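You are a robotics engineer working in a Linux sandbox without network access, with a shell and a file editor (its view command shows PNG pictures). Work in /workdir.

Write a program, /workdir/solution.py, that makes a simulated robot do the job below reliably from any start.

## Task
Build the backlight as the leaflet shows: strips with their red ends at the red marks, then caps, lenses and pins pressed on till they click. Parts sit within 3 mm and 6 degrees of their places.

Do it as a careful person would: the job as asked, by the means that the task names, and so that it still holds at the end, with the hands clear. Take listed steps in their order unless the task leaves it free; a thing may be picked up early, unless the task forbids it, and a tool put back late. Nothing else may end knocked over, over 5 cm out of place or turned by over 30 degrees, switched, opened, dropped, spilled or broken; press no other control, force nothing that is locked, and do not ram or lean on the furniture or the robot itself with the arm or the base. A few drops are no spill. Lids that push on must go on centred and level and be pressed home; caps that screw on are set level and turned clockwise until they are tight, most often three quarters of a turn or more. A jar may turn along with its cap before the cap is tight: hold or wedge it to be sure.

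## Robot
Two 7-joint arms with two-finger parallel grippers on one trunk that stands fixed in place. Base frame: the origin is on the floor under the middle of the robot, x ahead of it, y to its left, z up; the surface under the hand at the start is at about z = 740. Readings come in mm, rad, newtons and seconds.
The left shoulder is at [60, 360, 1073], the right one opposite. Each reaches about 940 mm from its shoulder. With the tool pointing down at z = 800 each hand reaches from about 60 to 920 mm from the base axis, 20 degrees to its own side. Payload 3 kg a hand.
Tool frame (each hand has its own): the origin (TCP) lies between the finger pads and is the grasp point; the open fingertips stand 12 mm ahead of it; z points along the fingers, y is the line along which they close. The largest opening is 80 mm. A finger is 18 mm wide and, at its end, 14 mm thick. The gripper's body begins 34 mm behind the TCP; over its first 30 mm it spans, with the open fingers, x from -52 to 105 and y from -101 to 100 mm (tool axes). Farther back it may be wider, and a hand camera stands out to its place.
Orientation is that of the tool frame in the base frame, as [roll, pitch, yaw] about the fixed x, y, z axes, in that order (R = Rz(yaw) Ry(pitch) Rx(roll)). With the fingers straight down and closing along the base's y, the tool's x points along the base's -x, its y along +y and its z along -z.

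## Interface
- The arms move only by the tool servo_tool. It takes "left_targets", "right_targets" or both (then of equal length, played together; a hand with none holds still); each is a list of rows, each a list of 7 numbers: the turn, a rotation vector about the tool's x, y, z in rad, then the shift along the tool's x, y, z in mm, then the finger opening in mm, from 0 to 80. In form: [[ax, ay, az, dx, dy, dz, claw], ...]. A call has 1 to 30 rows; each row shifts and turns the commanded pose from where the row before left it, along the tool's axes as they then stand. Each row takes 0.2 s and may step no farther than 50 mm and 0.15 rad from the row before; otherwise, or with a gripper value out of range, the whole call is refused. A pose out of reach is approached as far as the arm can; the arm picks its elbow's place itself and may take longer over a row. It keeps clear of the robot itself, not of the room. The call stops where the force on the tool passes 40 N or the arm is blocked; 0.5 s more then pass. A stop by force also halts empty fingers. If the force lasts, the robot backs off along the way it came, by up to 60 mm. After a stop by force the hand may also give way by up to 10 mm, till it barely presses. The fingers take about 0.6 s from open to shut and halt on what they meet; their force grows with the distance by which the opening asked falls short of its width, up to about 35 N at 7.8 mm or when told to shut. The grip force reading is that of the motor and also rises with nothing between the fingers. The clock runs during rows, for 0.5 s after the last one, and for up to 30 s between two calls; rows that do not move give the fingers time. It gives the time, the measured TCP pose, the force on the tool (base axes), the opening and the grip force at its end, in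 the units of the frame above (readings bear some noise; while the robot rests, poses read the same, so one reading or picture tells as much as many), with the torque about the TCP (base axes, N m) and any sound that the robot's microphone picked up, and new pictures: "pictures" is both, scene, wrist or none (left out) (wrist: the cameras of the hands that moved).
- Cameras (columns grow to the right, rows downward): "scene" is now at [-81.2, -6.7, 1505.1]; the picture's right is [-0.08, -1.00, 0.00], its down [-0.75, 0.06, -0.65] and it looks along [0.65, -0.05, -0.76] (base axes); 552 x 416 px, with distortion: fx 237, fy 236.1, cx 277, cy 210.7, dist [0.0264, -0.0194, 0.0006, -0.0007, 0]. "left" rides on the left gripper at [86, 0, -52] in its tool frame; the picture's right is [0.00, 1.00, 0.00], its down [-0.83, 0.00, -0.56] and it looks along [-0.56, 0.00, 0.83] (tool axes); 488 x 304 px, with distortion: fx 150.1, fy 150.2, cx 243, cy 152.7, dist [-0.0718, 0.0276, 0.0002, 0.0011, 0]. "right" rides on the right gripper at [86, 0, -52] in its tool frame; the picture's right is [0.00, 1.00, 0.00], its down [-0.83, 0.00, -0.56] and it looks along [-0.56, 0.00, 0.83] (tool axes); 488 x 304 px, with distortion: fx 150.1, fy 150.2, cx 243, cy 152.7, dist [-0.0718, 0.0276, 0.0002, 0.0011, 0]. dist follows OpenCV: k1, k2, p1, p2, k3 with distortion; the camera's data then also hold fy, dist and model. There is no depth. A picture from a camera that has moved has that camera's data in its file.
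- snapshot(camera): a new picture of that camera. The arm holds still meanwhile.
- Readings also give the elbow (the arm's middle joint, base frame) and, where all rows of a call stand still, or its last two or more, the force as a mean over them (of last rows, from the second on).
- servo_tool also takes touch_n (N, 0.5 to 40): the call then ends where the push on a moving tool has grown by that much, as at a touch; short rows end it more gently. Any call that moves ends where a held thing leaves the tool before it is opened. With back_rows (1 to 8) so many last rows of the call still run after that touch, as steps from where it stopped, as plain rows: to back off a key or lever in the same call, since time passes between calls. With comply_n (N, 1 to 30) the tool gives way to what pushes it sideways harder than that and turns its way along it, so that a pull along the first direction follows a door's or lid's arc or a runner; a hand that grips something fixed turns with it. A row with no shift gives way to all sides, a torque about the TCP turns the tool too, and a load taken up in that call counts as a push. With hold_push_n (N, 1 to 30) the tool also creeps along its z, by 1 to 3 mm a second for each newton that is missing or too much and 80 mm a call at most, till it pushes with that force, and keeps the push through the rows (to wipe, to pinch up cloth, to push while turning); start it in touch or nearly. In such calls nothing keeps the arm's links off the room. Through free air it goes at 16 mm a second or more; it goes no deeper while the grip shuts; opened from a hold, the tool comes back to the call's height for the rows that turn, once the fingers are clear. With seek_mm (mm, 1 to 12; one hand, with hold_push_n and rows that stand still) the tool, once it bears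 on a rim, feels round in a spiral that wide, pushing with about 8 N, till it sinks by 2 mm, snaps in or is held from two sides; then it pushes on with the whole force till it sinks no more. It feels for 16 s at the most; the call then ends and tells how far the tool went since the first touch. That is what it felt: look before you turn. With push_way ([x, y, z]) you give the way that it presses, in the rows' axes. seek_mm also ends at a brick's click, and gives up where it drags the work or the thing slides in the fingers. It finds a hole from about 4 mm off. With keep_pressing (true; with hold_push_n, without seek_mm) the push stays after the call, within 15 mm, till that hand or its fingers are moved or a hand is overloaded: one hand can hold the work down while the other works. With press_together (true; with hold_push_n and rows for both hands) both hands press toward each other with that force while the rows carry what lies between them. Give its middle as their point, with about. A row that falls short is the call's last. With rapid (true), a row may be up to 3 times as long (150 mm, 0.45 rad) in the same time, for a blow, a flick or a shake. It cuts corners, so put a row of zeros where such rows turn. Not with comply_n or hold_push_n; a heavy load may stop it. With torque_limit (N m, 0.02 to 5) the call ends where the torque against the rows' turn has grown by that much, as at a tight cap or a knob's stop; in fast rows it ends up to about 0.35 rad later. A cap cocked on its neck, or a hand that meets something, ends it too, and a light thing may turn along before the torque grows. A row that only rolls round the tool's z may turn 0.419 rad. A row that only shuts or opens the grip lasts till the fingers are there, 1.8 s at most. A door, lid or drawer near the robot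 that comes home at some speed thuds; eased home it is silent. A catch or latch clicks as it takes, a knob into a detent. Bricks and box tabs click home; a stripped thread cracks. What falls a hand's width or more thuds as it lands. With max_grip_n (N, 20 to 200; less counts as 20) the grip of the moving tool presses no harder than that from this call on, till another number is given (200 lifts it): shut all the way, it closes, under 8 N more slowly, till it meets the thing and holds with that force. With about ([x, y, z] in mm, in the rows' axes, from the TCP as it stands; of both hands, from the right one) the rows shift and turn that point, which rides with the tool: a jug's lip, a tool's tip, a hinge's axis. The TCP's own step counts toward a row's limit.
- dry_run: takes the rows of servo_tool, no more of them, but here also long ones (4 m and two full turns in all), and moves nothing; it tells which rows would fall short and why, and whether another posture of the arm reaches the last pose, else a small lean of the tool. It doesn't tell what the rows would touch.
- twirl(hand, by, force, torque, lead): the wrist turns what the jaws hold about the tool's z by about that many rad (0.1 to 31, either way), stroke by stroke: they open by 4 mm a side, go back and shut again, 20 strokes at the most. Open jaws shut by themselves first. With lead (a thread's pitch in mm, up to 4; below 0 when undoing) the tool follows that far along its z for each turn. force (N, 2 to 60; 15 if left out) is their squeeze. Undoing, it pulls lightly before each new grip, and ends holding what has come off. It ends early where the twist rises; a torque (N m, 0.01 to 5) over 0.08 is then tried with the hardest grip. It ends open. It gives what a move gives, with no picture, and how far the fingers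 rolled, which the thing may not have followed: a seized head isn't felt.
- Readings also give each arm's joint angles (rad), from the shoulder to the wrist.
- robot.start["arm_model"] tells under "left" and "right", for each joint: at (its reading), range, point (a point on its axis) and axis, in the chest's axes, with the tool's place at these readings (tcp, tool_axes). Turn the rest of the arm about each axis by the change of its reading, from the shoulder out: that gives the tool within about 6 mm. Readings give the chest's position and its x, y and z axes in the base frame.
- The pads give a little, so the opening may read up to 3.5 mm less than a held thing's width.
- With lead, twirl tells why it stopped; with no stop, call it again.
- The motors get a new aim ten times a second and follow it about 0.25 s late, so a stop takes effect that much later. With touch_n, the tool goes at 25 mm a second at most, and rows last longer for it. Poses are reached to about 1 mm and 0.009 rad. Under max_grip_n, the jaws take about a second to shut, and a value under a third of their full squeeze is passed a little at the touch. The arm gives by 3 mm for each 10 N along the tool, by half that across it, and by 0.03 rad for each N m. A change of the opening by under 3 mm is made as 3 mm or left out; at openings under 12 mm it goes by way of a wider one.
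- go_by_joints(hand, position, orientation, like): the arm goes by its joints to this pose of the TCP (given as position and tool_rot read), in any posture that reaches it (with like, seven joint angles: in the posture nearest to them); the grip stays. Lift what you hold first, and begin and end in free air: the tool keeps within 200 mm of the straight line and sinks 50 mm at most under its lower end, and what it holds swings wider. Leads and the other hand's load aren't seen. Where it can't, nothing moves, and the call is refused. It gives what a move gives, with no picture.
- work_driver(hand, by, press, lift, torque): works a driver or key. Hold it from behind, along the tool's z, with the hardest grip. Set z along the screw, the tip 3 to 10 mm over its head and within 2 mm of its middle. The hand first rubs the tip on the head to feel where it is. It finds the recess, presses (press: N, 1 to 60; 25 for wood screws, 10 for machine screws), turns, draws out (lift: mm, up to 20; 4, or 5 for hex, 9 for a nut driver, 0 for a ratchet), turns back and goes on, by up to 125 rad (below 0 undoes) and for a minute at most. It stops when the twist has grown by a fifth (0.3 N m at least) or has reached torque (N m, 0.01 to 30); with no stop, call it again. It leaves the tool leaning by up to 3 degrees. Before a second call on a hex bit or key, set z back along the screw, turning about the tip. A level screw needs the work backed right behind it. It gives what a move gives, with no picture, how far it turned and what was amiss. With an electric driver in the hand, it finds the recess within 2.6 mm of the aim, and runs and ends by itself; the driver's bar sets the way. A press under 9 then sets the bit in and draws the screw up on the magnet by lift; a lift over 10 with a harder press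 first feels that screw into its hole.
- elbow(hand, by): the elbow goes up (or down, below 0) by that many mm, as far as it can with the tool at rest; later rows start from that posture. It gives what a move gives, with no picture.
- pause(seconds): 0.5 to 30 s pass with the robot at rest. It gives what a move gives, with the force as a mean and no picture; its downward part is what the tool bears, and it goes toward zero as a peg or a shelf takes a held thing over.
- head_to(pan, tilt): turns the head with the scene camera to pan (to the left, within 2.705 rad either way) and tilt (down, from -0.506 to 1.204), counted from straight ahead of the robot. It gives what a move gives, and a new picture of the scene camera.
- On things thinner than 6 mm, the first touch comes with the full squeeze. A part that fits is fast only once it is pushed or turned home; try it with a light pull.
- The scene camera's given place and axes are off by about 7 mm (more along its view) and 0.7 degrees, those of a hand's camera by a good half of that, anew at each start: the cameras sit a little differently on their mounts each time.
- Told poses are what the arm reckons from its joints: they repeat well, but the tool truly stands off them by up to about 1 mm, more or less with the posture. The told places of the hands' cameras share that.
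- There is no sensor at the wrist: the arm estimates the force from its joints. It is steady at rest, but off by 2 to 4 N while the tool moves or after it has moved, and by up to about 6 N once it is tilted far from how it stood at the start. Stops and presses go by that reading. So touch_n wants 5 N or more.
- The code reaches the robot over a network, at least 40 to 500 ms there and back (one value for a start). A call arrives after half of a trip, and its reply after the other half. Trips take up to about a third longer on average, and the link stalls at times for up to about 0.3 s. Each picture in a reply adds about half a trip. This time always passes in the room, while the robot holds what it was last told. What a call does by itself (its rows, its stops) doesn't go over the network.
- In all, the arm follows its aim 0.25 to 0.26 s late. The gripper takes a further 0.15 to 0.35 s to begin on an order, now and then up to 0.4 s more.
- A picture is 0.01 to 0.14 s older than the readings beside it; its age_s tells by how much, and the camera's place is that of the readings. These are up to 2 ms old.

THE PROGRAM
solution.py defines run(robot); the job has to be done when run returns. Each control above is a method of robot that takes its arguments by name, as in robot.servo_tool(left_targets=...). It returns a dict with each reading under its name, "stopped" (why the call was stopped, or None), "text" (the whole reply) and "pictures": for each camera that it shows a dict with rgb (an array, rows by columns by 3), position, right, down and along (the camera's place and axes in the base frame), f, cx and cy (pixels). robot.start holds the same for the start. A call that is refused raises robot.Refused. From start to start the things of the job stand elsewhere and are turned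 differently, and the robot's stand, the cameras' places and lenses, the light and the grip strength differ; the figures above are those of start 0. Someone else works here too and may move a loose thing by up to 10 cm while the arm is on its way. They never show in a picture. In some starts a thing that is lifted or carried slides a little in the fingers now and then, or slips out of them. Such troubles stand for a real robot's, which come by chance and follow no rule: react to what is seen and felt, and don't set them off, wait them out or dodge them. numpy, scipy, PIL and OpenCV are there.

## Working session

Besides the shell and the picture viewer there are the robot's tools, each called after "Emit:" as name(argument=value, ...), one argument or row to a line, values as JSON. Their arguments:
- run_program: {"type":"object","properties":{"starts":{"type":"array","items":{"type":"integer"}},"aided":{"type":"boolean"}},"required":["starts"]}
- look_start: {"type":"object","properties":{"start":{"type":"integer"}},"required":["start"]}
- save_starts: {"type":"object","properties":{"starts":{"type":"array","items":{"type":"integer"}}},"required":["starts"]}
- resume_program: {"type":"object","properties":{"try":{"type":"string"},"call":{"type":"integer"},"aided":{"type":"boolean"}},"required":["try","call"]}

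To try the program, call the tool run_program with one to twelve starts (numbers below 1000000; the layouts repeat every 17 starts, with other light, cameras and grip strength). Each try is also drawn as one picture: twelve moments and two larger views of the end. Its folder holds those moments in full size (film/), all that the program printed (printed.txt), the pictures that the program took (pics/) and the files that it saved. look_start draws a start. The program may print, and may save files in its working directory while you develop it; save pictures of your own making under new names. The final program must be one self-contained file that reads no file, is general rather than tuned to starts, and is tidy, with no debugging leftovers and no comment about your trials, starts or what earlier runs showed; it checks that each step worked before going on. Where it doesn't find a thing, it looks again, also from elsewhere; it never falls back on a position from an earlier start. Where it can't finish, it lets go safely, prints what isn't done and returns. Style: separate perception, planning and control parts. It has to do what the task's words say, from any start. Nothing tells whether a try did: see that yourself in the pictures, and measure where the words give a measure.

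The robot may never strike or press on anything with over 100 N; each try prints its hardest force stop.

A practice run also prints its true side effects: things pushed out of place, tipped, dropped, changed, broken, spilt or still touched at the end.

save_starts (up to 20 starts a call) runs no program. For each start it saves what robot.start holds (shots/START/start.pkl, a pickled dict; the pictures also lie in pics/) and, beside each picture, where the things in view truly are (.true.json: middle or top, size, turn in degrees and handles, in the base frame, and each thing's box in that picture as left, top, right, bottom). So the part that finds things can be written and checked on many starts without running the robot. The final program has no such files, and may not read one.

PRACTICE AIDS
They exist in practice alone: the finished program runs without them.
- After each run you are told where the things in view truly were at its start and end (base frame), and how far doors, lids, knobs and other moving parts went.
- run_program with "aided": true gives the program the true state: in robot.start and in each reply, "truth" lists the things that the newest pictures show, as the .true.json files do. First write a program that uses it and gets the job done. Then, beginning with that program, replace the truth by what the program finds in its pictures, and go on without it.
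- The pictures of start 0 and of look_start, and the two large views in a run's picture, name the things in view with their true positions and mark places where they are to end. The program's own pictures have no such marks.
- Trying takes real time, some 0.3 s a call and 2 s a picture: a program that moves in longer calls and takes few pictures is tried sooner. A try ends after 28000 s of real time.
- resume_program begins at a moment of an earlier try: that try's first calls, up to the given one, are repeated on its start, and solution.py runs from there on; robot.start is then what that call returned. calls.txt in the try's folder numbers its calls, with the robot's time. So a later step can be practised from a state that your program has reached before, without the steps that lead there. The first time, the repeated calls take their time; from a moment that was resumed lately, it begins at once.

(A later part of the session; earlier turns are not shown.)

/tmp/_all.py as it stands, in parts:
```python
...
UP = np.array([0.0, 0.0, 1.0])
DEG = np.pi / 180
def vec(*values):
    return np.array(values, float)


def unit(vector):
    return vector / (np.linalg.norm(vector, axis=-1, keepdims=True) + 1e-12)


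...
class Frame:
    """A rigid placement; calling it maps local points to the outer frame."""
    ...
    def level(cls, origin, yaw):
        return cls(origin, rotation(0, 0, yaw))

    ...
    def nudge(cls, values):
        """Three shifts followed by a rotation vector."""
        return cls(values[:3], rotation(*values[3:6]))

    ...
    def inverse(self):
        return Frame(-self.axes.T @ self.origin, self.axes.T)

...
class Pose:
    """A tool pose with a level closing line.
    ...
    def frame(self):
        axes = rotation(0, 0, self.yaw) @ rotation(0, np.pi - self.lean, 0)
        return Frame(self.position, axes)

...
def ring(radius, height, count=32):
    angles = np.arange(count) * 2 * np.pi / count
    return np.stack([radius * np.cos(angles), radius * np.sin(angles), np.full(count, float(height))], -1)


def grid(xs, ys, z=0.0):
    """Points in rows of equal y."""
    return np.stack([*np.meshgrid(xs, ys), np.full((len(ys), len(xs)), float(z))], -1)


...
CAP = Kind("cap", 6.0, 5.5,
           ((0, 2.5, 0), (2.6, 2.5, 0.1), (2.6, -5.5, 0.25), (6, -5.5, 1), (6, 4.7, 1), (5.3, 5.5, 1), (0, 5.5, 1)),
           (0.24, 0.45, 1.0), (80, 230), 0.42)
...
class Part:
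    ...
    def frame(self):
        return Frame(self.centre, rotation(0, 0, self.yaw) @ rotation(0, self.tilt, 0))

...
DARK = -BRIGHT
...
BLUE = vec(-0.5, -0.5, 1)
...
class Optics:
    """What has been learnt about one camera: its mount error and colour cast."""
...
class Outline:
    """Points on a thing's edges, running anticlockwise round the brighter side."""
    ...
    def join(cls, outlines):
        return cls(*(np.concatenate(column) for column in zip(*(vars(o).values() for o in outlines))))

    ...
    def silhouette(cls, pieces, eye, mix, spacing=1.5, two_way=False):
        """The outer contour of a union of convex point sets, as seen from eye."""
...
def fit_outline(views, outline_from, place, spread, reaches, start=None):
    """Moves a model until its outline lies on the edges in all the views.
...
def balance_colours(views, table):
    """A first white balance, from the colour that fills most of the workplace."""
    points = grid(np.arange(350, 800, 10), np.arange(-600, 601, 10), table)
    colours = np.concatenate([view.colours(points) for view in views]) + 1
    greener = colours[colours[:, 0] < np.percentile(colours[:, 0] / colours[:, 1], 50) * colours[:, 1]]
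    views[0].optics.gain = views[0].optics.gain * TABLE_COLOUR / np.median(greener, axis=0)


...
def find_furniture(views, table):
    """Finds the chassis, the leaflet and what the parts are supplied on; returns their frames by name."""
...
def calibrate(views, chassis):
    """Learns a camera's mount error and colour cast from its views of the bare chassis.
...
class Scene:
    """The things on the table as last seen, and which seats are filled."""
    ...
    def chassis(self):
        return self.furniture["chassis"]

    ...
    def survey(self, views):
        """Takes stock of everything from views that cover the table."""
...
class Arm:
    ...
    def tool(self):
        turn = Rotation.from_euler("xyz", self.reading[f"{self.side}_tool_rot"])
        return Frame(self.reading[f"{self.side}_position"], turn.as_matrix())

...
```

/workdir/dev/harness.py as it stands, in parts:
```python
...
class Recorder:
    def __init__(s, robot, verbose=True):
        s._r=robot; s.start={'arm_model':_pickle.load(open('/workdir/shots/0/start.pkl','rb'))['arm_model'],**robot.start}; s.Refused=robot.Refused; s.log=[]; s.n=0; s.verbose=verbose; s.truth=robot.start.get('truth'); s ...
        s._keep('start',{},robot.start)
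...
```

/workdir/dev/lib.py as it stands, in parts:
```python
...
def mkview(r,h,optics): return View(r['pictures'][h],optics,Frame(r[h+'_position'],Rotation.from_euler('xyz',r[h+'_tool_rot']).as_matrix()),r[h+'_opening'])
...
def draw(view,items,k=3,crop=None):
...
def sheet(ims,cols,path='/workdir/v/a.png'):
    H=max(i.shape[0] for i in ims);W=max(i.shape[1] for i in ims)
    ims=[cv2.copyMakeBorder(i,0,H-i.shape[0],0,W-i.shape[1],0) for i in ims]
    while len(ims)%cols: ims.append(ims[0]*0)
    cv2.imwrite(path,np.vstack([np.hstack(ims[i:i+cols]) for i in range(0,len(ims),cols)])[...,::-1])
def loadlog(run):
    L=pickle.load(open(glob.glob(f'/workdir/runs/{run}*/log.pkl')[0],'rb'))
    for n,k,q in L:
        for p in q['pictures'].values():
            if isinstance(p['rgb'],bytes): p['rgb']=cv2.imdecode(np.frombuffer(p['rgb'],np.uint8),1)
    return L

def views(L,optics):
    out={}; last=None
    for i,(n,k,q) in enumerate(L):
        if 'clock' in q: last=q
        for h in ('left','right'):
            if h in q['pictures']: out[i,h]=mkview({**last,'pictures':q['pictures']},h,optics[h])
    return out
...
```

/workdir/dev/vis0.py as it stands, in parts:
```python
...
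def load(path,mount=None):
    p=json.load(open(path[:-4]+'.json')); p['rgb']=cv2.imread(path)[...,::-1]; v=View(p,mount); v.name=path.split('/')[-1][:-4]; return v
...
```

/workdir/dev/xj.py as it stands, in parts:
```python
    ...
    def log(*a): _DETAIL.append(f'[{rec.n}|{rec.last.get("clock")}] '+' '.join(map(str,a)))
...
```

```bash
cd /workdir; cat >> dev/lib.py <<'EOF'

def recal(run):
    """optics, scene after the calibration of a run of the whole job"""
    import os
    c=f'/tmp/cal_{run}.pkl'
    L=loadlog(run)
    if os.path.exists(c): return (L,*pickle.load(open(c,'rb')))
    import re
    D=open(f'/workdir/runs/{run}/detail.txt').read()
    m=re.findall(r'\[(\d+)\|[\d.]+\] SURVEY table ([\d.]+)',D); n,table=int(m[1][0]),float(m[1][1])
    O={h:Optics() for h in ('left','right')}; V=views(L[:n+1],O); V={k:v for k,v in V.items() if k[0]>0}
    by={h:[v for (i,s),v in V.items() if s==h] for h in O}
    for h in O: balance_colours(by[h][:4],740)
    sc=Scene(); sc.furniture=find_furniture(by['left'][:4]+by['right'][:4],740); sc.table=table
    for h in O: calibrate(by[h],Frame.level((*sc.chassis.origin[:2],table),sc.chassis.yaw))
    sc.survey(by['left']+by['right'])
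    pickle.dump((O,sc),open(c,'wb')); return L,O,sc
EOF
cat > dev/t8.py <<'EOF'
exec(open('/workdir/dev/lib.py').read())
ims=[]
for run,calls in (('012_start0',[(31,180),(53,180),(54,180),(74,180)]),('012_start3',[(29,180),(51,180)]),('012_start14',[(29,0),(154,0)])):
    L,O,sc=recal(run)
    for i,_ in calls:
        q=L[i][2]; v=mkview(q,'right',O['right'])
        best=None
        for flip in (0,np.pi):
          for off in (0,64,-64):
            hold=Pose(vec(off,0,7.5),flip,0).frame.inverse()
            g=v.tool@hold
            fit=fit_outline([v],strip_outline,lambda x,_v:g@Frame.nudge(x),(3,0.3,1.5,0.01,0.03,0.003),(5,3,2,2))
            if best is None or fit.support*fit.count>best[0].support*best[0].count: best=(fit,g@Frame.nudge(fit.values),flip,off)
        print(run,i,best[0],best[2:])
        ims.append(draw(v,[(best[1],strip_outline)],k=2))
sheet([cv2.resize(i,None,fx=.8,fy=.8,interpolation=cv2.INTER_AREA) for i in ims],2)
EOF
time python3 dev/t8.py
```

```text
012_start0 31 Fit(values=array([-0.18,  1.04,  0.19, -0.  ,  0.  , -0.01]), support=np.float64(0.7297297297297297), count=54) (0, 0)
012_start0 53 Fit(values=array([ 0.75,  0.69,  0.51, -0.  ,  0.01, -0.  ]), support=np.float64(0.7432432432432432), count=55) (0, 0)
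012_start0 54 Fit(values=array([ 0.36,  0.45,  0.4 , -0.  ,  0.01,  0.  ]), support=np.float64(0.9178082191780822), count=67) (0, 0)
012_start0 74 Fit(values=array([ 0.58,  0.61,  0.6 , -0.  ,  0.01,  0.  ]), support=np.float64(0.7397260273972602), count=54) (0, 0)
012_start3 29 Fit(values=array([-0.25,  0.23, -0.45,  0.  , -0.  ,  0.  ]), support=np.float64(0.7368421052631579), count=56) (0, 0)
012_start3 51 Fit(values=array([ 0.79, -0.08, -0.22,  0.  ,  0.  , -0.  ]), support=np.float64(0.7368421052631579), count=56) (0, 0)
012_start14 29 Fit(values=array([-0.35,  0.55,  0.07,  0.  , -0.01, -0.  ]), support=np.float64(0.5614035087719298), count=32) (0, 0)
012_start14 154 Fit(values=array([-0.43,  0.56, -0.4 , -0.  ,  0.  , -0.  ]), support=np.float64(0.8125), count=52) (0, 64)
real	2m19.131s
user	2m13.178s
sys	0m2.946s
```

View /workdir/v/a.png

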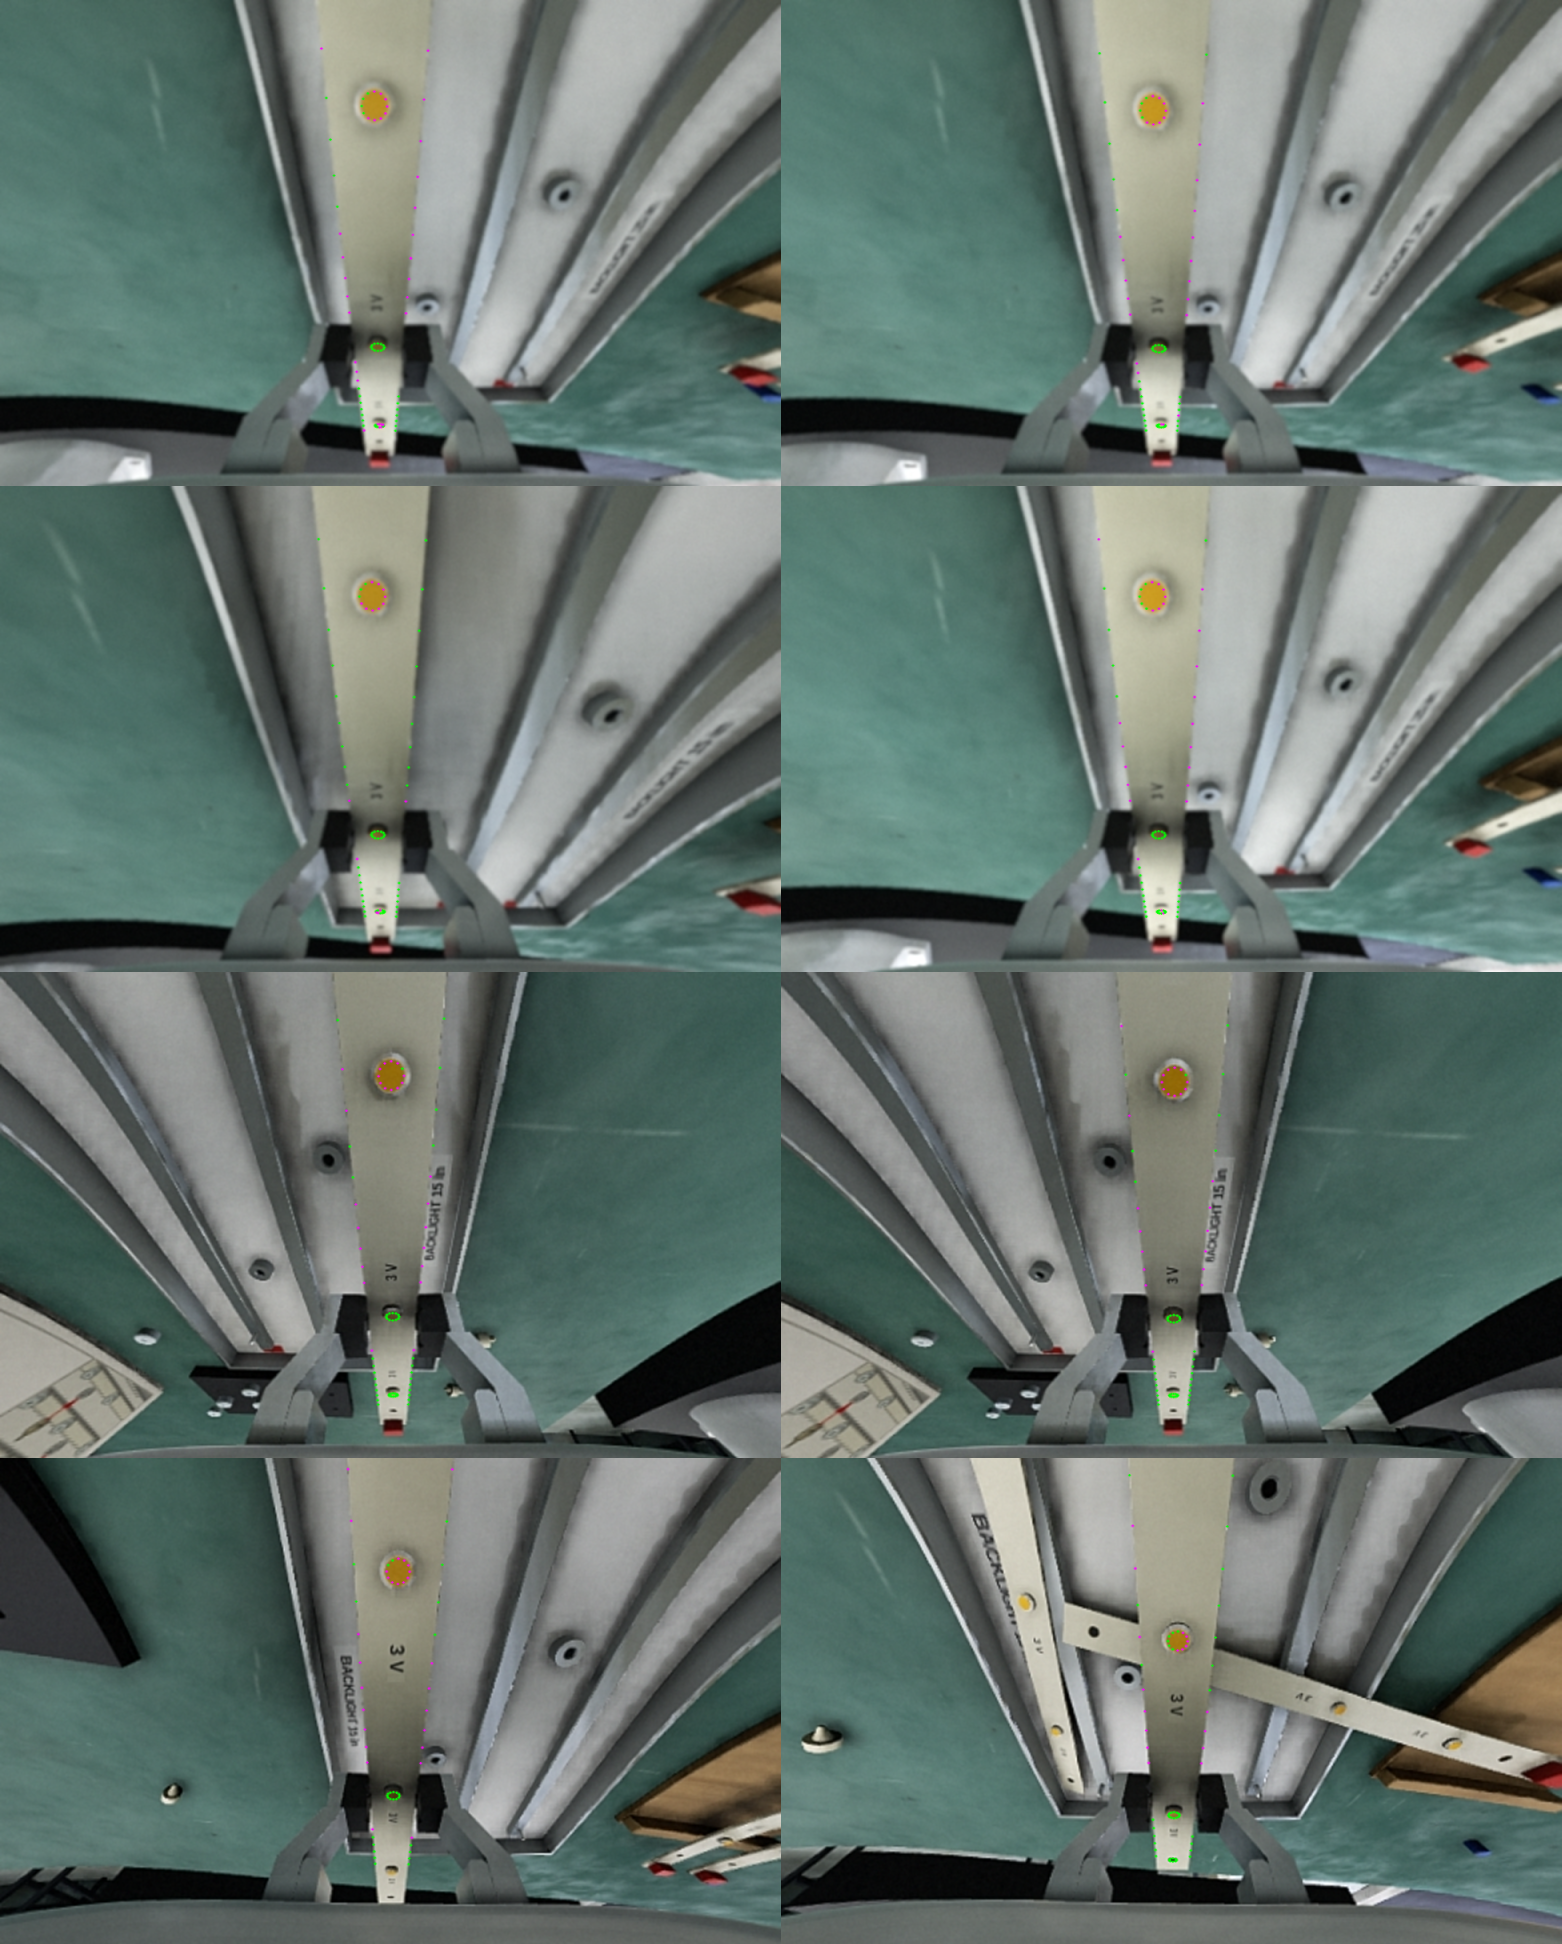

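```bash
cd /workdir; grep -h wall runs/012_start*/printed.txt; cat > dev/t9.py <<'EOF'
exec(open('/workdir/dev/lib.py').read())
for run in ('012_start0','012_start3','012_start6','012_start14'):
    L=loadlog(run); print(run,'pics',sum(len(q['pictures']) for n,k,q in L),'rows',sum(len(k.get('left_targets',k.get('right_targets',[]))) for n,k,q in L),'calls',len(L),'clock',L[-1][2]['clock'])
    if run=='012_start0':
        for i in (514,563): print(L[i][2]['text'][:1500]); print([L[j][2]['left_position']+L[j][2]['left_joint angles'] for j in (i-1,i)])
        for i in (283,284,285,286,287,228,229,230,231): q=L[i][2]; print(i,q['left_position'],q['left_tool_rot'],q['left_contact_force'],q['left_moment'],q['left_opening'],np.array(L[i][1]['left_targets'])[:,3:6].sum(0))
    if run=='012_start6':
        print([ (t['name'],t['centre'],t['tilt'],t['yaw']) for t in L[152][2]['truth'] if 'strip' in t['name']])
        ims=[L[i][2]['pictures'][h]['rgb'] for i in (152,173,191,144,145,146) for h in L[i][2]['pictures']]
sheet([cv2.resize(i,None,fx=1.5,fy=1.5,interpolation=cv2.INTER_CUBIC) for i in ims],2)
EOF
python3 dev/t9.py
```

```text
[571] wall 5989 calls 571
[237] wall 2428 calls 237
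[227] wall 2246 calls 227
[199] wall 1916 calls 199
012_start0 pics 252 rows 4317 calls 572 clock 1774.9
clock: 1596.0
left_position: [518.8, -89.9, 799.6]
left_tool_rot: [3.141, -0.003, 1.395]
left_contact_force: [-1.1, -0.4, -1.6]
left_moment: [0.19, -0.22, -0.02]
left_opening: 16.7
left_grasp_force: 34.7
left_joint angles: [2.857, -1.712, -1.611, 1.735, -1.717, 1.559, -0.293]
left_elbow: [383.0, 368.1, 1024.9]
left hand out of reach, approached as far as the arm can: row 13 (row 13: joint 1, 2 at its end (1 is at the shoulder); short by 32.0 mm and 0.087 rad)
right_position: [381.2, -520.7, 961.8]
right_tool_rot: [-3.14, -0.001, -3.138]
right_contact_force: [0.7, 3.4, 0.8]
right_moment: [-0.2, 0.17, -0.09]
right_opening: 29.4
right_grasp_force: 0.2
right_joint angles: [-2.274, 1.428, 1.868, 2.684, -1.243, 1.573, 0.428]
right_elbow: [-80.1, -647.1, 1141.9]
left joints allow a turn about the tool's z of: [3.316, -2.269]
chest position: [0.1, 0.1, 1073.1]
chest axes: [[1.0, 0.0, 0.0], [0.0, 1.0, 0.0], [0.0, 0.0, 1.0]]
head pan, tilt: [-0.08, 0.859]
[[680.6, 401.3, 754.3, 2.243, -1.072, -2.238, 1.808, -1.119, 0.878, 0.304], [518.8, -89.9, 799.6, 2.857, -1.712, -1.611, 1.735, -1.717, 1.559, -0.293]]
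clock: 1758.1
left_position: [532.0, -87.8, 802.4]
left_tool_rot: [-3.141, 0.009, 1.426]
left_contact_force: [0.1, -1.7, -1.0]
left_moment: [0.54, -0.13, 0.13]
left_opening: 16.7
left_grasp_force: 34.9
left_joint angles: [2.857, -1.724, -1.595, 1.707, -1.724, 1.56, -0.291]
left_elbow: [383.1, 369.2, 1023.2]
left hand out of reach, approached as far as the arm can: row 9 (row 9: joint 1, 2 at its end (1 is at the shoulder); short by 39.0 mm and 0.122 rad)
right_position: [379.3, -519.0, 961.2]
right_tool_rot: [3.138, -0.006, 3.14]
right_contact_force: [0.4, 1.4, -1.2]
right_moment: [-0.1, -0.09, -0.06]
right_opening: 29.4
right_grasp_force: 0.0
right_joint angles: [-2.285, 1.41, 1.871, 2.69, -1.227, 1.557, 0.428]
right_elbow: [-82.1, -645.0, 1148.1]
left joints allow a turn about the tool's z of: [3.316, -2.269]
chest position: [0.0, -0.0, 1073.1]
chest axes: [[1.0, 0.0, 0.0], [0.0, 1.0, 0.0], [0.0, 0.0, 1.0]]
head pan, tilt: [-0.08, 0.859]
[[719.2, 161.2, 754.4, 2.714, -1.223, -2.201, 1.504, -1.108, 1.016, 0.042], [532.0, -87.8, 802.4, 2.857, -1.724, -1.595, 1.707, -1.724, 1.56, -0.291]]
283 [587.3, -97.6, 769.9] [-3.138, 0.0, 3.135] [-0.3, -0.6, -1.0] [0.22, -0.12, 0.08] 16.1 [-0.64 -1.02 24.56]
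284 [587.7, -98.0, 769.7] [-3.138, 0.002, 3.135] [-1.5, 0.5, 4.4] [0.19, -0.06, 0.05] 16.1 [0.   0.01 3.48]
285 [587.7, -98.0, 769.7] [-3.136, 0.004, 3.135] [-3.9, 2.4, 15.0] [0.27, 0.03, 0.05] 16.1 [0.  0.  5.1]
286 [587.7, -98.1, 769.7] [-3.136, 0.004, 3.135] [-7.2, 5.2, 22.8] [0.33, 0.08, 0.04] 16.1 [0.   0.   4.06]
287 [587.6, -98.2, 769.7] [-3.136, 0.004, 3.135] [-9.2, 7.1, 28.6] [0.37, 0.13, 0.05] 16.1 [0.   0.   3.54]
228 [569.0, -39.6, 768.3] [3.136, -0.003, 0.002] [0.5, -3.2, 1.8] [0.19, 0.06, 0.16] 16.4 [-0.56 -2.32 23.45]
229 [569.3, -39.8, 768.0] [3.138, -0.003, 0.003] [-0.3, -1.7, 6.4] [0.2, 0.08, 0.17] 16.4 [0.01 0.   2.67]
230 [569.4, -39.8, 767.2] [3.136, -0.005, 0.002] [-3.9, -0.3, 15.1] [0.3, 0.06, 0.21] 16.4 [0.01 0.   4.52]
231 [569.4, -39.8, 767.2] [3.136, -0.005, 0.004] [0.4, -3.5, 8.2] [0.26, 0.01, 0.23] 16.4 [-0.01  0.   -3.51]
012_start3 pics 110 rows 2093 calls 228 clock 757.5
012_start6 pics 101 rows 1726 calls 200 clock 640.7
[('diode strip', [597.0, 47.0, 755.0], 0, -28.0), ('diode strip', [616.0, -174.0, 754.0], 4, -22.0), ('diode strip', [663.0, -317.0, 762.0], 0, 1.0), ('strip rest', [663.0, -267.0, 749.0], 0, -88.0)]
012_start14 pics 125 rows 2134 calls 238 clock 767.2
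```

View /workdir/v/a.png

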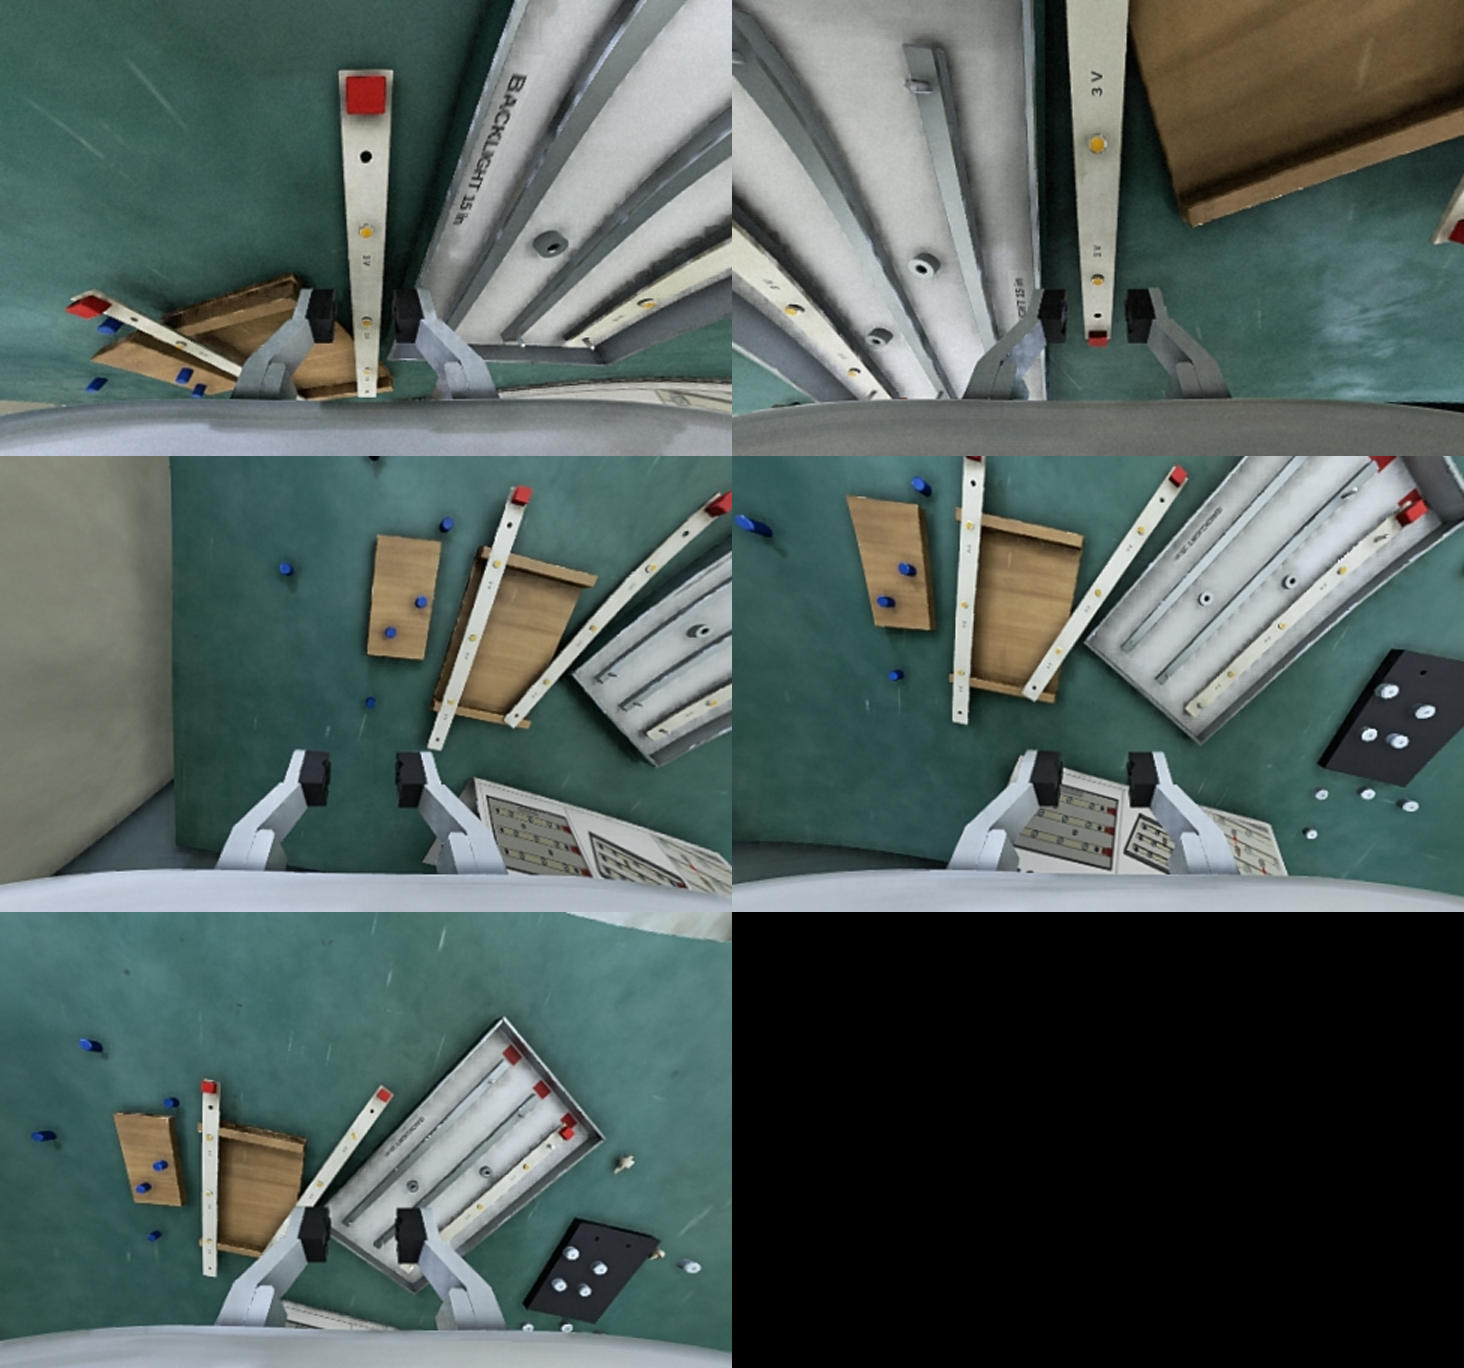

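```bash
cd /workdir; cat > dev/t9.py <<'EOF'
exec(open('/workdir/dev/lib.py').read())
import matplotlib; matplotlib.use('Agg'); import matplotlib.pyplot as plt
fig,ax=plt.subplots(4,2,figsize=(16,11))
for r,run in enumerate(('012_start0','012_start3','012_start6','012_start14')):
    L=pickle.load(open(f'/workdir/runs/{run}/log.pkl','rb'))
    for c,(h,m) in enumerate((('left',1),('right',-1))):
        S=vec(60,360*m,1073); sw=[];J=[]
        for n,k,q in L:
            if 'clock' not in q: continue
            t=Frame(q[h+'_position'],Rotation.from_euler('xyz',q[h+'_tool_rot']).as_matrix()); w=unit(t.origin-207*t.axis-S); e=vec(*q[h+'_elbow'])-S
            side=unit(np.cross(UP,w)); up=np.cross(w,side); sw.append(m*np.arctan2(e@side,e@up)); J.append(q[h+'_joint angles'])
        ax[r,c].plot(sw,'k',lw=2); ax[r,c].plot(np.array(J)[:,[0,1,2,4]],lw=.7); ax[r,c].grid(); ax[r,c].set_title(run+h)
plt.tight_layout(); plt.savefig('/workdir/v/a.png',dpi=85)
m=pickle.load(open('/workdir/shots/0/start.pkl','rb'))['arm_model']['left']; print(m['range'])
EOF
python3 dev/t9.py
```

```text
Traceback (most recent call last):
  File "/workdir/dev/t9.py", line 2, in <module>
    import matplotlib; matplotlib.use('Agg'); import matplotlib.pyplot as plt
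    ^^^^^^^^^^^^^^^^^
ModuleNotFoundError: No module named 'matplotlib'
```

View /workdir/v/a.png

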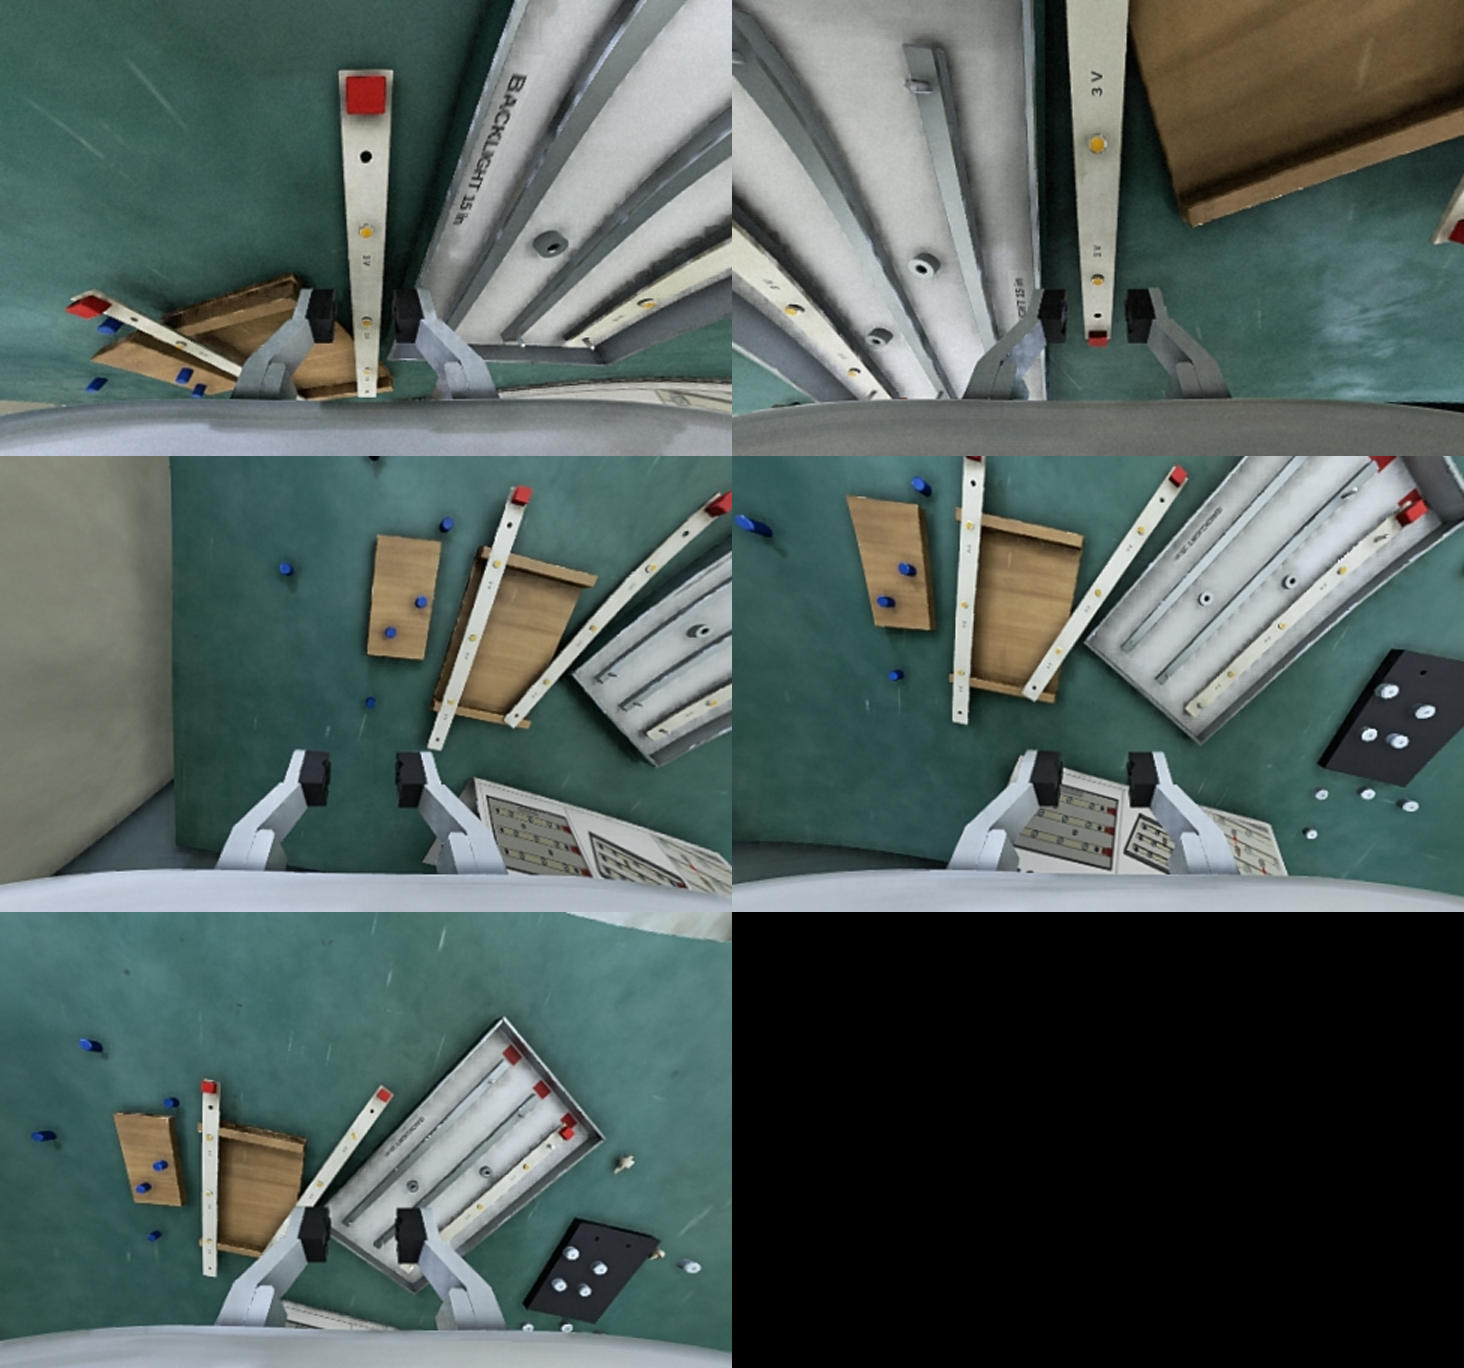

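```bash
cd /workdir; cat > dev/t9.py <<'EOF'
exec(open('/workdir/dev/lib.py').read())
for r,run in enumerate(('012_start0','012_start3','012_start14')):
    L=pickle.load(open(f'/workdir/runs/{run}/log.pkl','rb'))
    for c,(h,m) in enumerate((('left',1),('right',-1))):
        S=vec(60,360*m,1073); sw=[];J=[]
        for n,k,q in L:
            if 'clock' not in q or h+'_targets' not in k: continue
            t=Frame(q[h+'_position'],Rotation.from_euler('xyz',q[h+'_tool_rot']).as_matrix()); w=unit(t.origin-207*t.axis-S); e=vec(*q[h+'_elbow'])-S
            side=unit(np.cross(UP,w)); up=np.cross(w,side); sw.append(m*np.arctan2(e@side,e@up)); J.append(q[h+'_joint angles'])
        k=max(1,len(sw)//40)
        print(run,h,' '.join(f'{s/DEG:.0f}' for s in sw[::k])); print('    j1',' '.join(f'{j[0]:.1f}' for j in J[::k]))
m=pickle.load(open('/workdir/shots/0/start.pkl','rb'))['arm_model']['left']; print(m['range'])
EOF
python3 dev/t9.py; grep -l '"elbow"\|elbow(' runs/*/calls.txt | head
```

```text
012_start0 left -2 9 -2 3 9 -2 15 16 4 -3 -18 -17 -19 -15 -10 -9 -12 -13 -13 2 -18 -19 -18 -7 -35 -18 -23 -18 -36 -29 -6 -26 31 -24 -16 36 45 45 90 -18 -17 36 45 89
    j1 -0.1 0.5 -0.2 0.4 -0.1 0.1 0.1 0.4 0.1 0.4 0.8 0.8 0.9 0.2 0.9 0.5 0.5 0.5 0.8 0.4 0.6 0.9 0.8 0.8 0.5 1.0 0.2 0.7 0.8 1.2 0.8 0.5 0.4 0.5 1.1 0.5 2.6 0.6 2.9 1.2 1.2 0.5 2.5 2.9
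012_start0 right 7 8 8 3 4 14 19 3 24 25 44 39 67 50 53 51 48 60 58 58 57 49 46 54 63 53 58 45 63 60 44 50 47 58 66 68 65 72 74 77 77 75 71 69
    j1 -0.2 0.7 0.6 0.2 0.1 -0.2 0.2 0.0 -0.4 -0.0 -0.2 -0.5 -0.4 -0.6 -0.4 -0.5 -0.5 -0.1 -0.1 0.0 0.0 -0.1 -0.1 -0.8 -0.5 -1.3 -0.6 -0.7 -0.7 -0.8 -0.7 -2.5 -1.5 -1.8 -2.4 -0.7 -0.3 -0.5 -0.9 -1.4 -1.7 -1.5 -0.3 -0.3
012_start3 left -1 4 1 -0 7 5 3 3 9 9 4 4 -2 2 -1 1 7 7 -2 3 2 2 2 0 9 9 9 9 -8 -3 -3 -3 -1 -2 11 11 -10 -6 -0 3 15 15 -15 -11 -5 -4 17 17 -21 -16 -2 1 21 21 -23 -20 -2 4 27 27 -31 -27 -14 -14 30 29
    j1 -0.1 0.3 0.3 0.0 -0.2 0.3 0.2 0.3 0.5 0.3 -0.3 -0.3 -0.2 0.2 0.2 -0.1 -0.2 -0.2 0.1 0.4 0.5 0.5 0.5 0.2 -0.1 -0.1 -0.1 -0.1 0.0 0.3 0.3 0.3 0.4 0.1 -0.0 -0.0 0.1 0.4 0.6 0.2 0.1 0.1 0.3 0.6 0.7 0.4 0.1 0.1 0.2 0.6 0.9 0.5 0.3 0.2 0.3 0.7 1.0 0.7 0.4 0.4 0.4 0.7 1.1 0.8 0.4 0.4
012_start3 right 9 -1 5 13 5 4 4 -0 16 6 16 16 14 12 29 17 28 -8 4 34 41 -24 25 56 61 38 32 61 65 41 38 64 69 47 46 72 55 51 73 75 57
    j1 -0.1 0.2 0.6 0.8 0.3 0.3 0.3 0.4 -0.0 0.6 -0.1 -0.1 -0.2 0.1 -0.1 0.4 -0.1 -0.8 -0.6 0.2 -0.5 -1.3 -2.1 -0.0 -0.5 -2.6 -1.4 -0.1 -0.8 -2.6 -1.5 -0.1 -0.6 -2.5 -1.9 -0.7 -2.4 -1.4 -0.1 -0.8 -2.4
012_start14 left -0 1 7 3 15 3 -1 -1 5 -0 -0 3 7 -6 -0 10 10 -8 -9 -0 13 -14 -4 16 -20 -2 20 -21 -2 25 -29 -13 28 -30 -30 -2 33 -34 -14 34
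    j1 -0.1 0.3 -0.2 0.4 0.5 -0.3 -0.2 0.2 -0.2 0.1 0.1 0.4 -0.2 -0.0 0.4 -0.1 -0.1 0.1 0.1 0.5 0.0 0.2 0.7 0.1 0.2 0.8 0.2 0.3 0.9 0.3 0.4 1.1 0.4 0.5 0.5 1.3 0.5 0.3 1.3 0.5
012_start14 right 6 1 9 -2 14 2 2 2 2 3 0 18 15 12 21 38 21 18 14 2 31 11 6 21 21 19 -3 -3 -1 7 2 7 -0 6 33 -15 -6 54 35 39 30 48 44 44 38 64 69 47 51 75 73 69 57
    j1 -0.2 0.4 0.7 0.5 0.5 0.2 0.2 0.2 0.2 0.3 0.2 0.1 0.0 0.1 0.1 0.1 0.1 0.0 -0.2 -0.3 -0.5 0.5 0.3 0.1 0.1 0.1 -0.6 -0.1 -0.5 -0.2 -0.3 -0.1 -0.1 0.1 -0.2 -1.0 -0.9 -0.3 -2.6 -0.6 -1.3 -0.4 -0.4 -2.5 -0.8 -0.5 -0.4 -0.8 -0.4 -0.4 -0.6 -0.5 -2.4
[[-2.86234, 2.86234], [-1.72788, 1.72788], [-2.86234, 2.86234], [0.10472, 3.03687], [-2.86234, 2.86234], [-0.57596, 3.12414], [-3.64774, 2.07694]]
```

```bash
cd /workdir; cat > dev/t8.py <<'EOF'
exec(open('/workdir/dev/lib.py').read())
L,O,sc=recal('012_start0')
for s in sc.seats[:3]: s.filled=True
ims=[]
for i,grip,ch,seat in ((144,(-.5,0,9.3),(563.1,-33.6,741.5,16.88),(135,0)),(157,(.4,0,9.4),(563.8,-33.3,741.6,16.91),(135,60)),(169,(.4,0,11.2),(564.2,-32.3,741.6,16.95),(135,-60)),
    (184,(0,0,11.1),(565.9,-35.5,741,15.92),(-118,60)),(196,(-.4,0,11.6),(566.7,-35.1,741.2,16),(-118,0)),(210,(-.2,0,11.3),(569.7,-36.9,741.1,16.58),(-118,-60))):
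    v=mkview(L[i][2],'right',O['right']); C=Frame.level(ch[:3],ch[3]*DEG)
    cap=Frame(v.tool(grip))
    so=lambda eye: Outline.silhouette([np.vstack(CAP.pieces)],eye,BLUE,spacing=1)
    fit=fit_outline([v],so,lambda x,_v: Frame(v.tool(vec(*grip)+x)),(2,.2,2),(3,2,2))
    stud=lambda eye: Outline.silhouette([np.vstack([ring(2.3,13),ring(2.3,21)])+vec(*seat,0)],eye,DARK,spacing=1)
    print(i,fit, (C.inverse()@v.tool)(grip)[:2]-seat)
    ims.append(draw(v,[(C,sc.chassis_features)],k=2)[:,128:-128])
    ims.append(draw(v,[(cap,so),(C,stud)],k=8,crop=(v.tool(grip)-8*UP,38)))
sheet([cv2.resize(i,None,fx=.75,fy=.75,interpolation=cv2.INTER_AREA) for i in ims],4)
EOF
python3 dev/t8.py
```

```text
144 Fit(values=array([-0.58,  0.05, -0.23]), support=np.float64(0.5263157894736842), count=10) [ 0.46 -0.37]
157 Fit(values=array([-0.7 ,  0.05, -0.39]), support=np.float64(0.47368421052631576), count=9) [-0.63 -0.2 ]
169 Fit(values=array([-2.02,  0.1 ,  0.86]), support=np.float64(0.95), count=19) [-1.29 -0.62]
184 Fit(values=array([-0.79,  0.09, -0.36]), support=np.float64(0.5), count=9) [-2.69  0.06]
196 Fit(values=array([-0.58,  0.09, -0.11]), support=np.float64(0.4444444444444444), count=8) [-0.51 -0.19]
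210 Fit(values=array([-0.55,  0.05, -0.36]), support=np.float64(0.47058823529411764), count=8) [-2.74  4.53]
```

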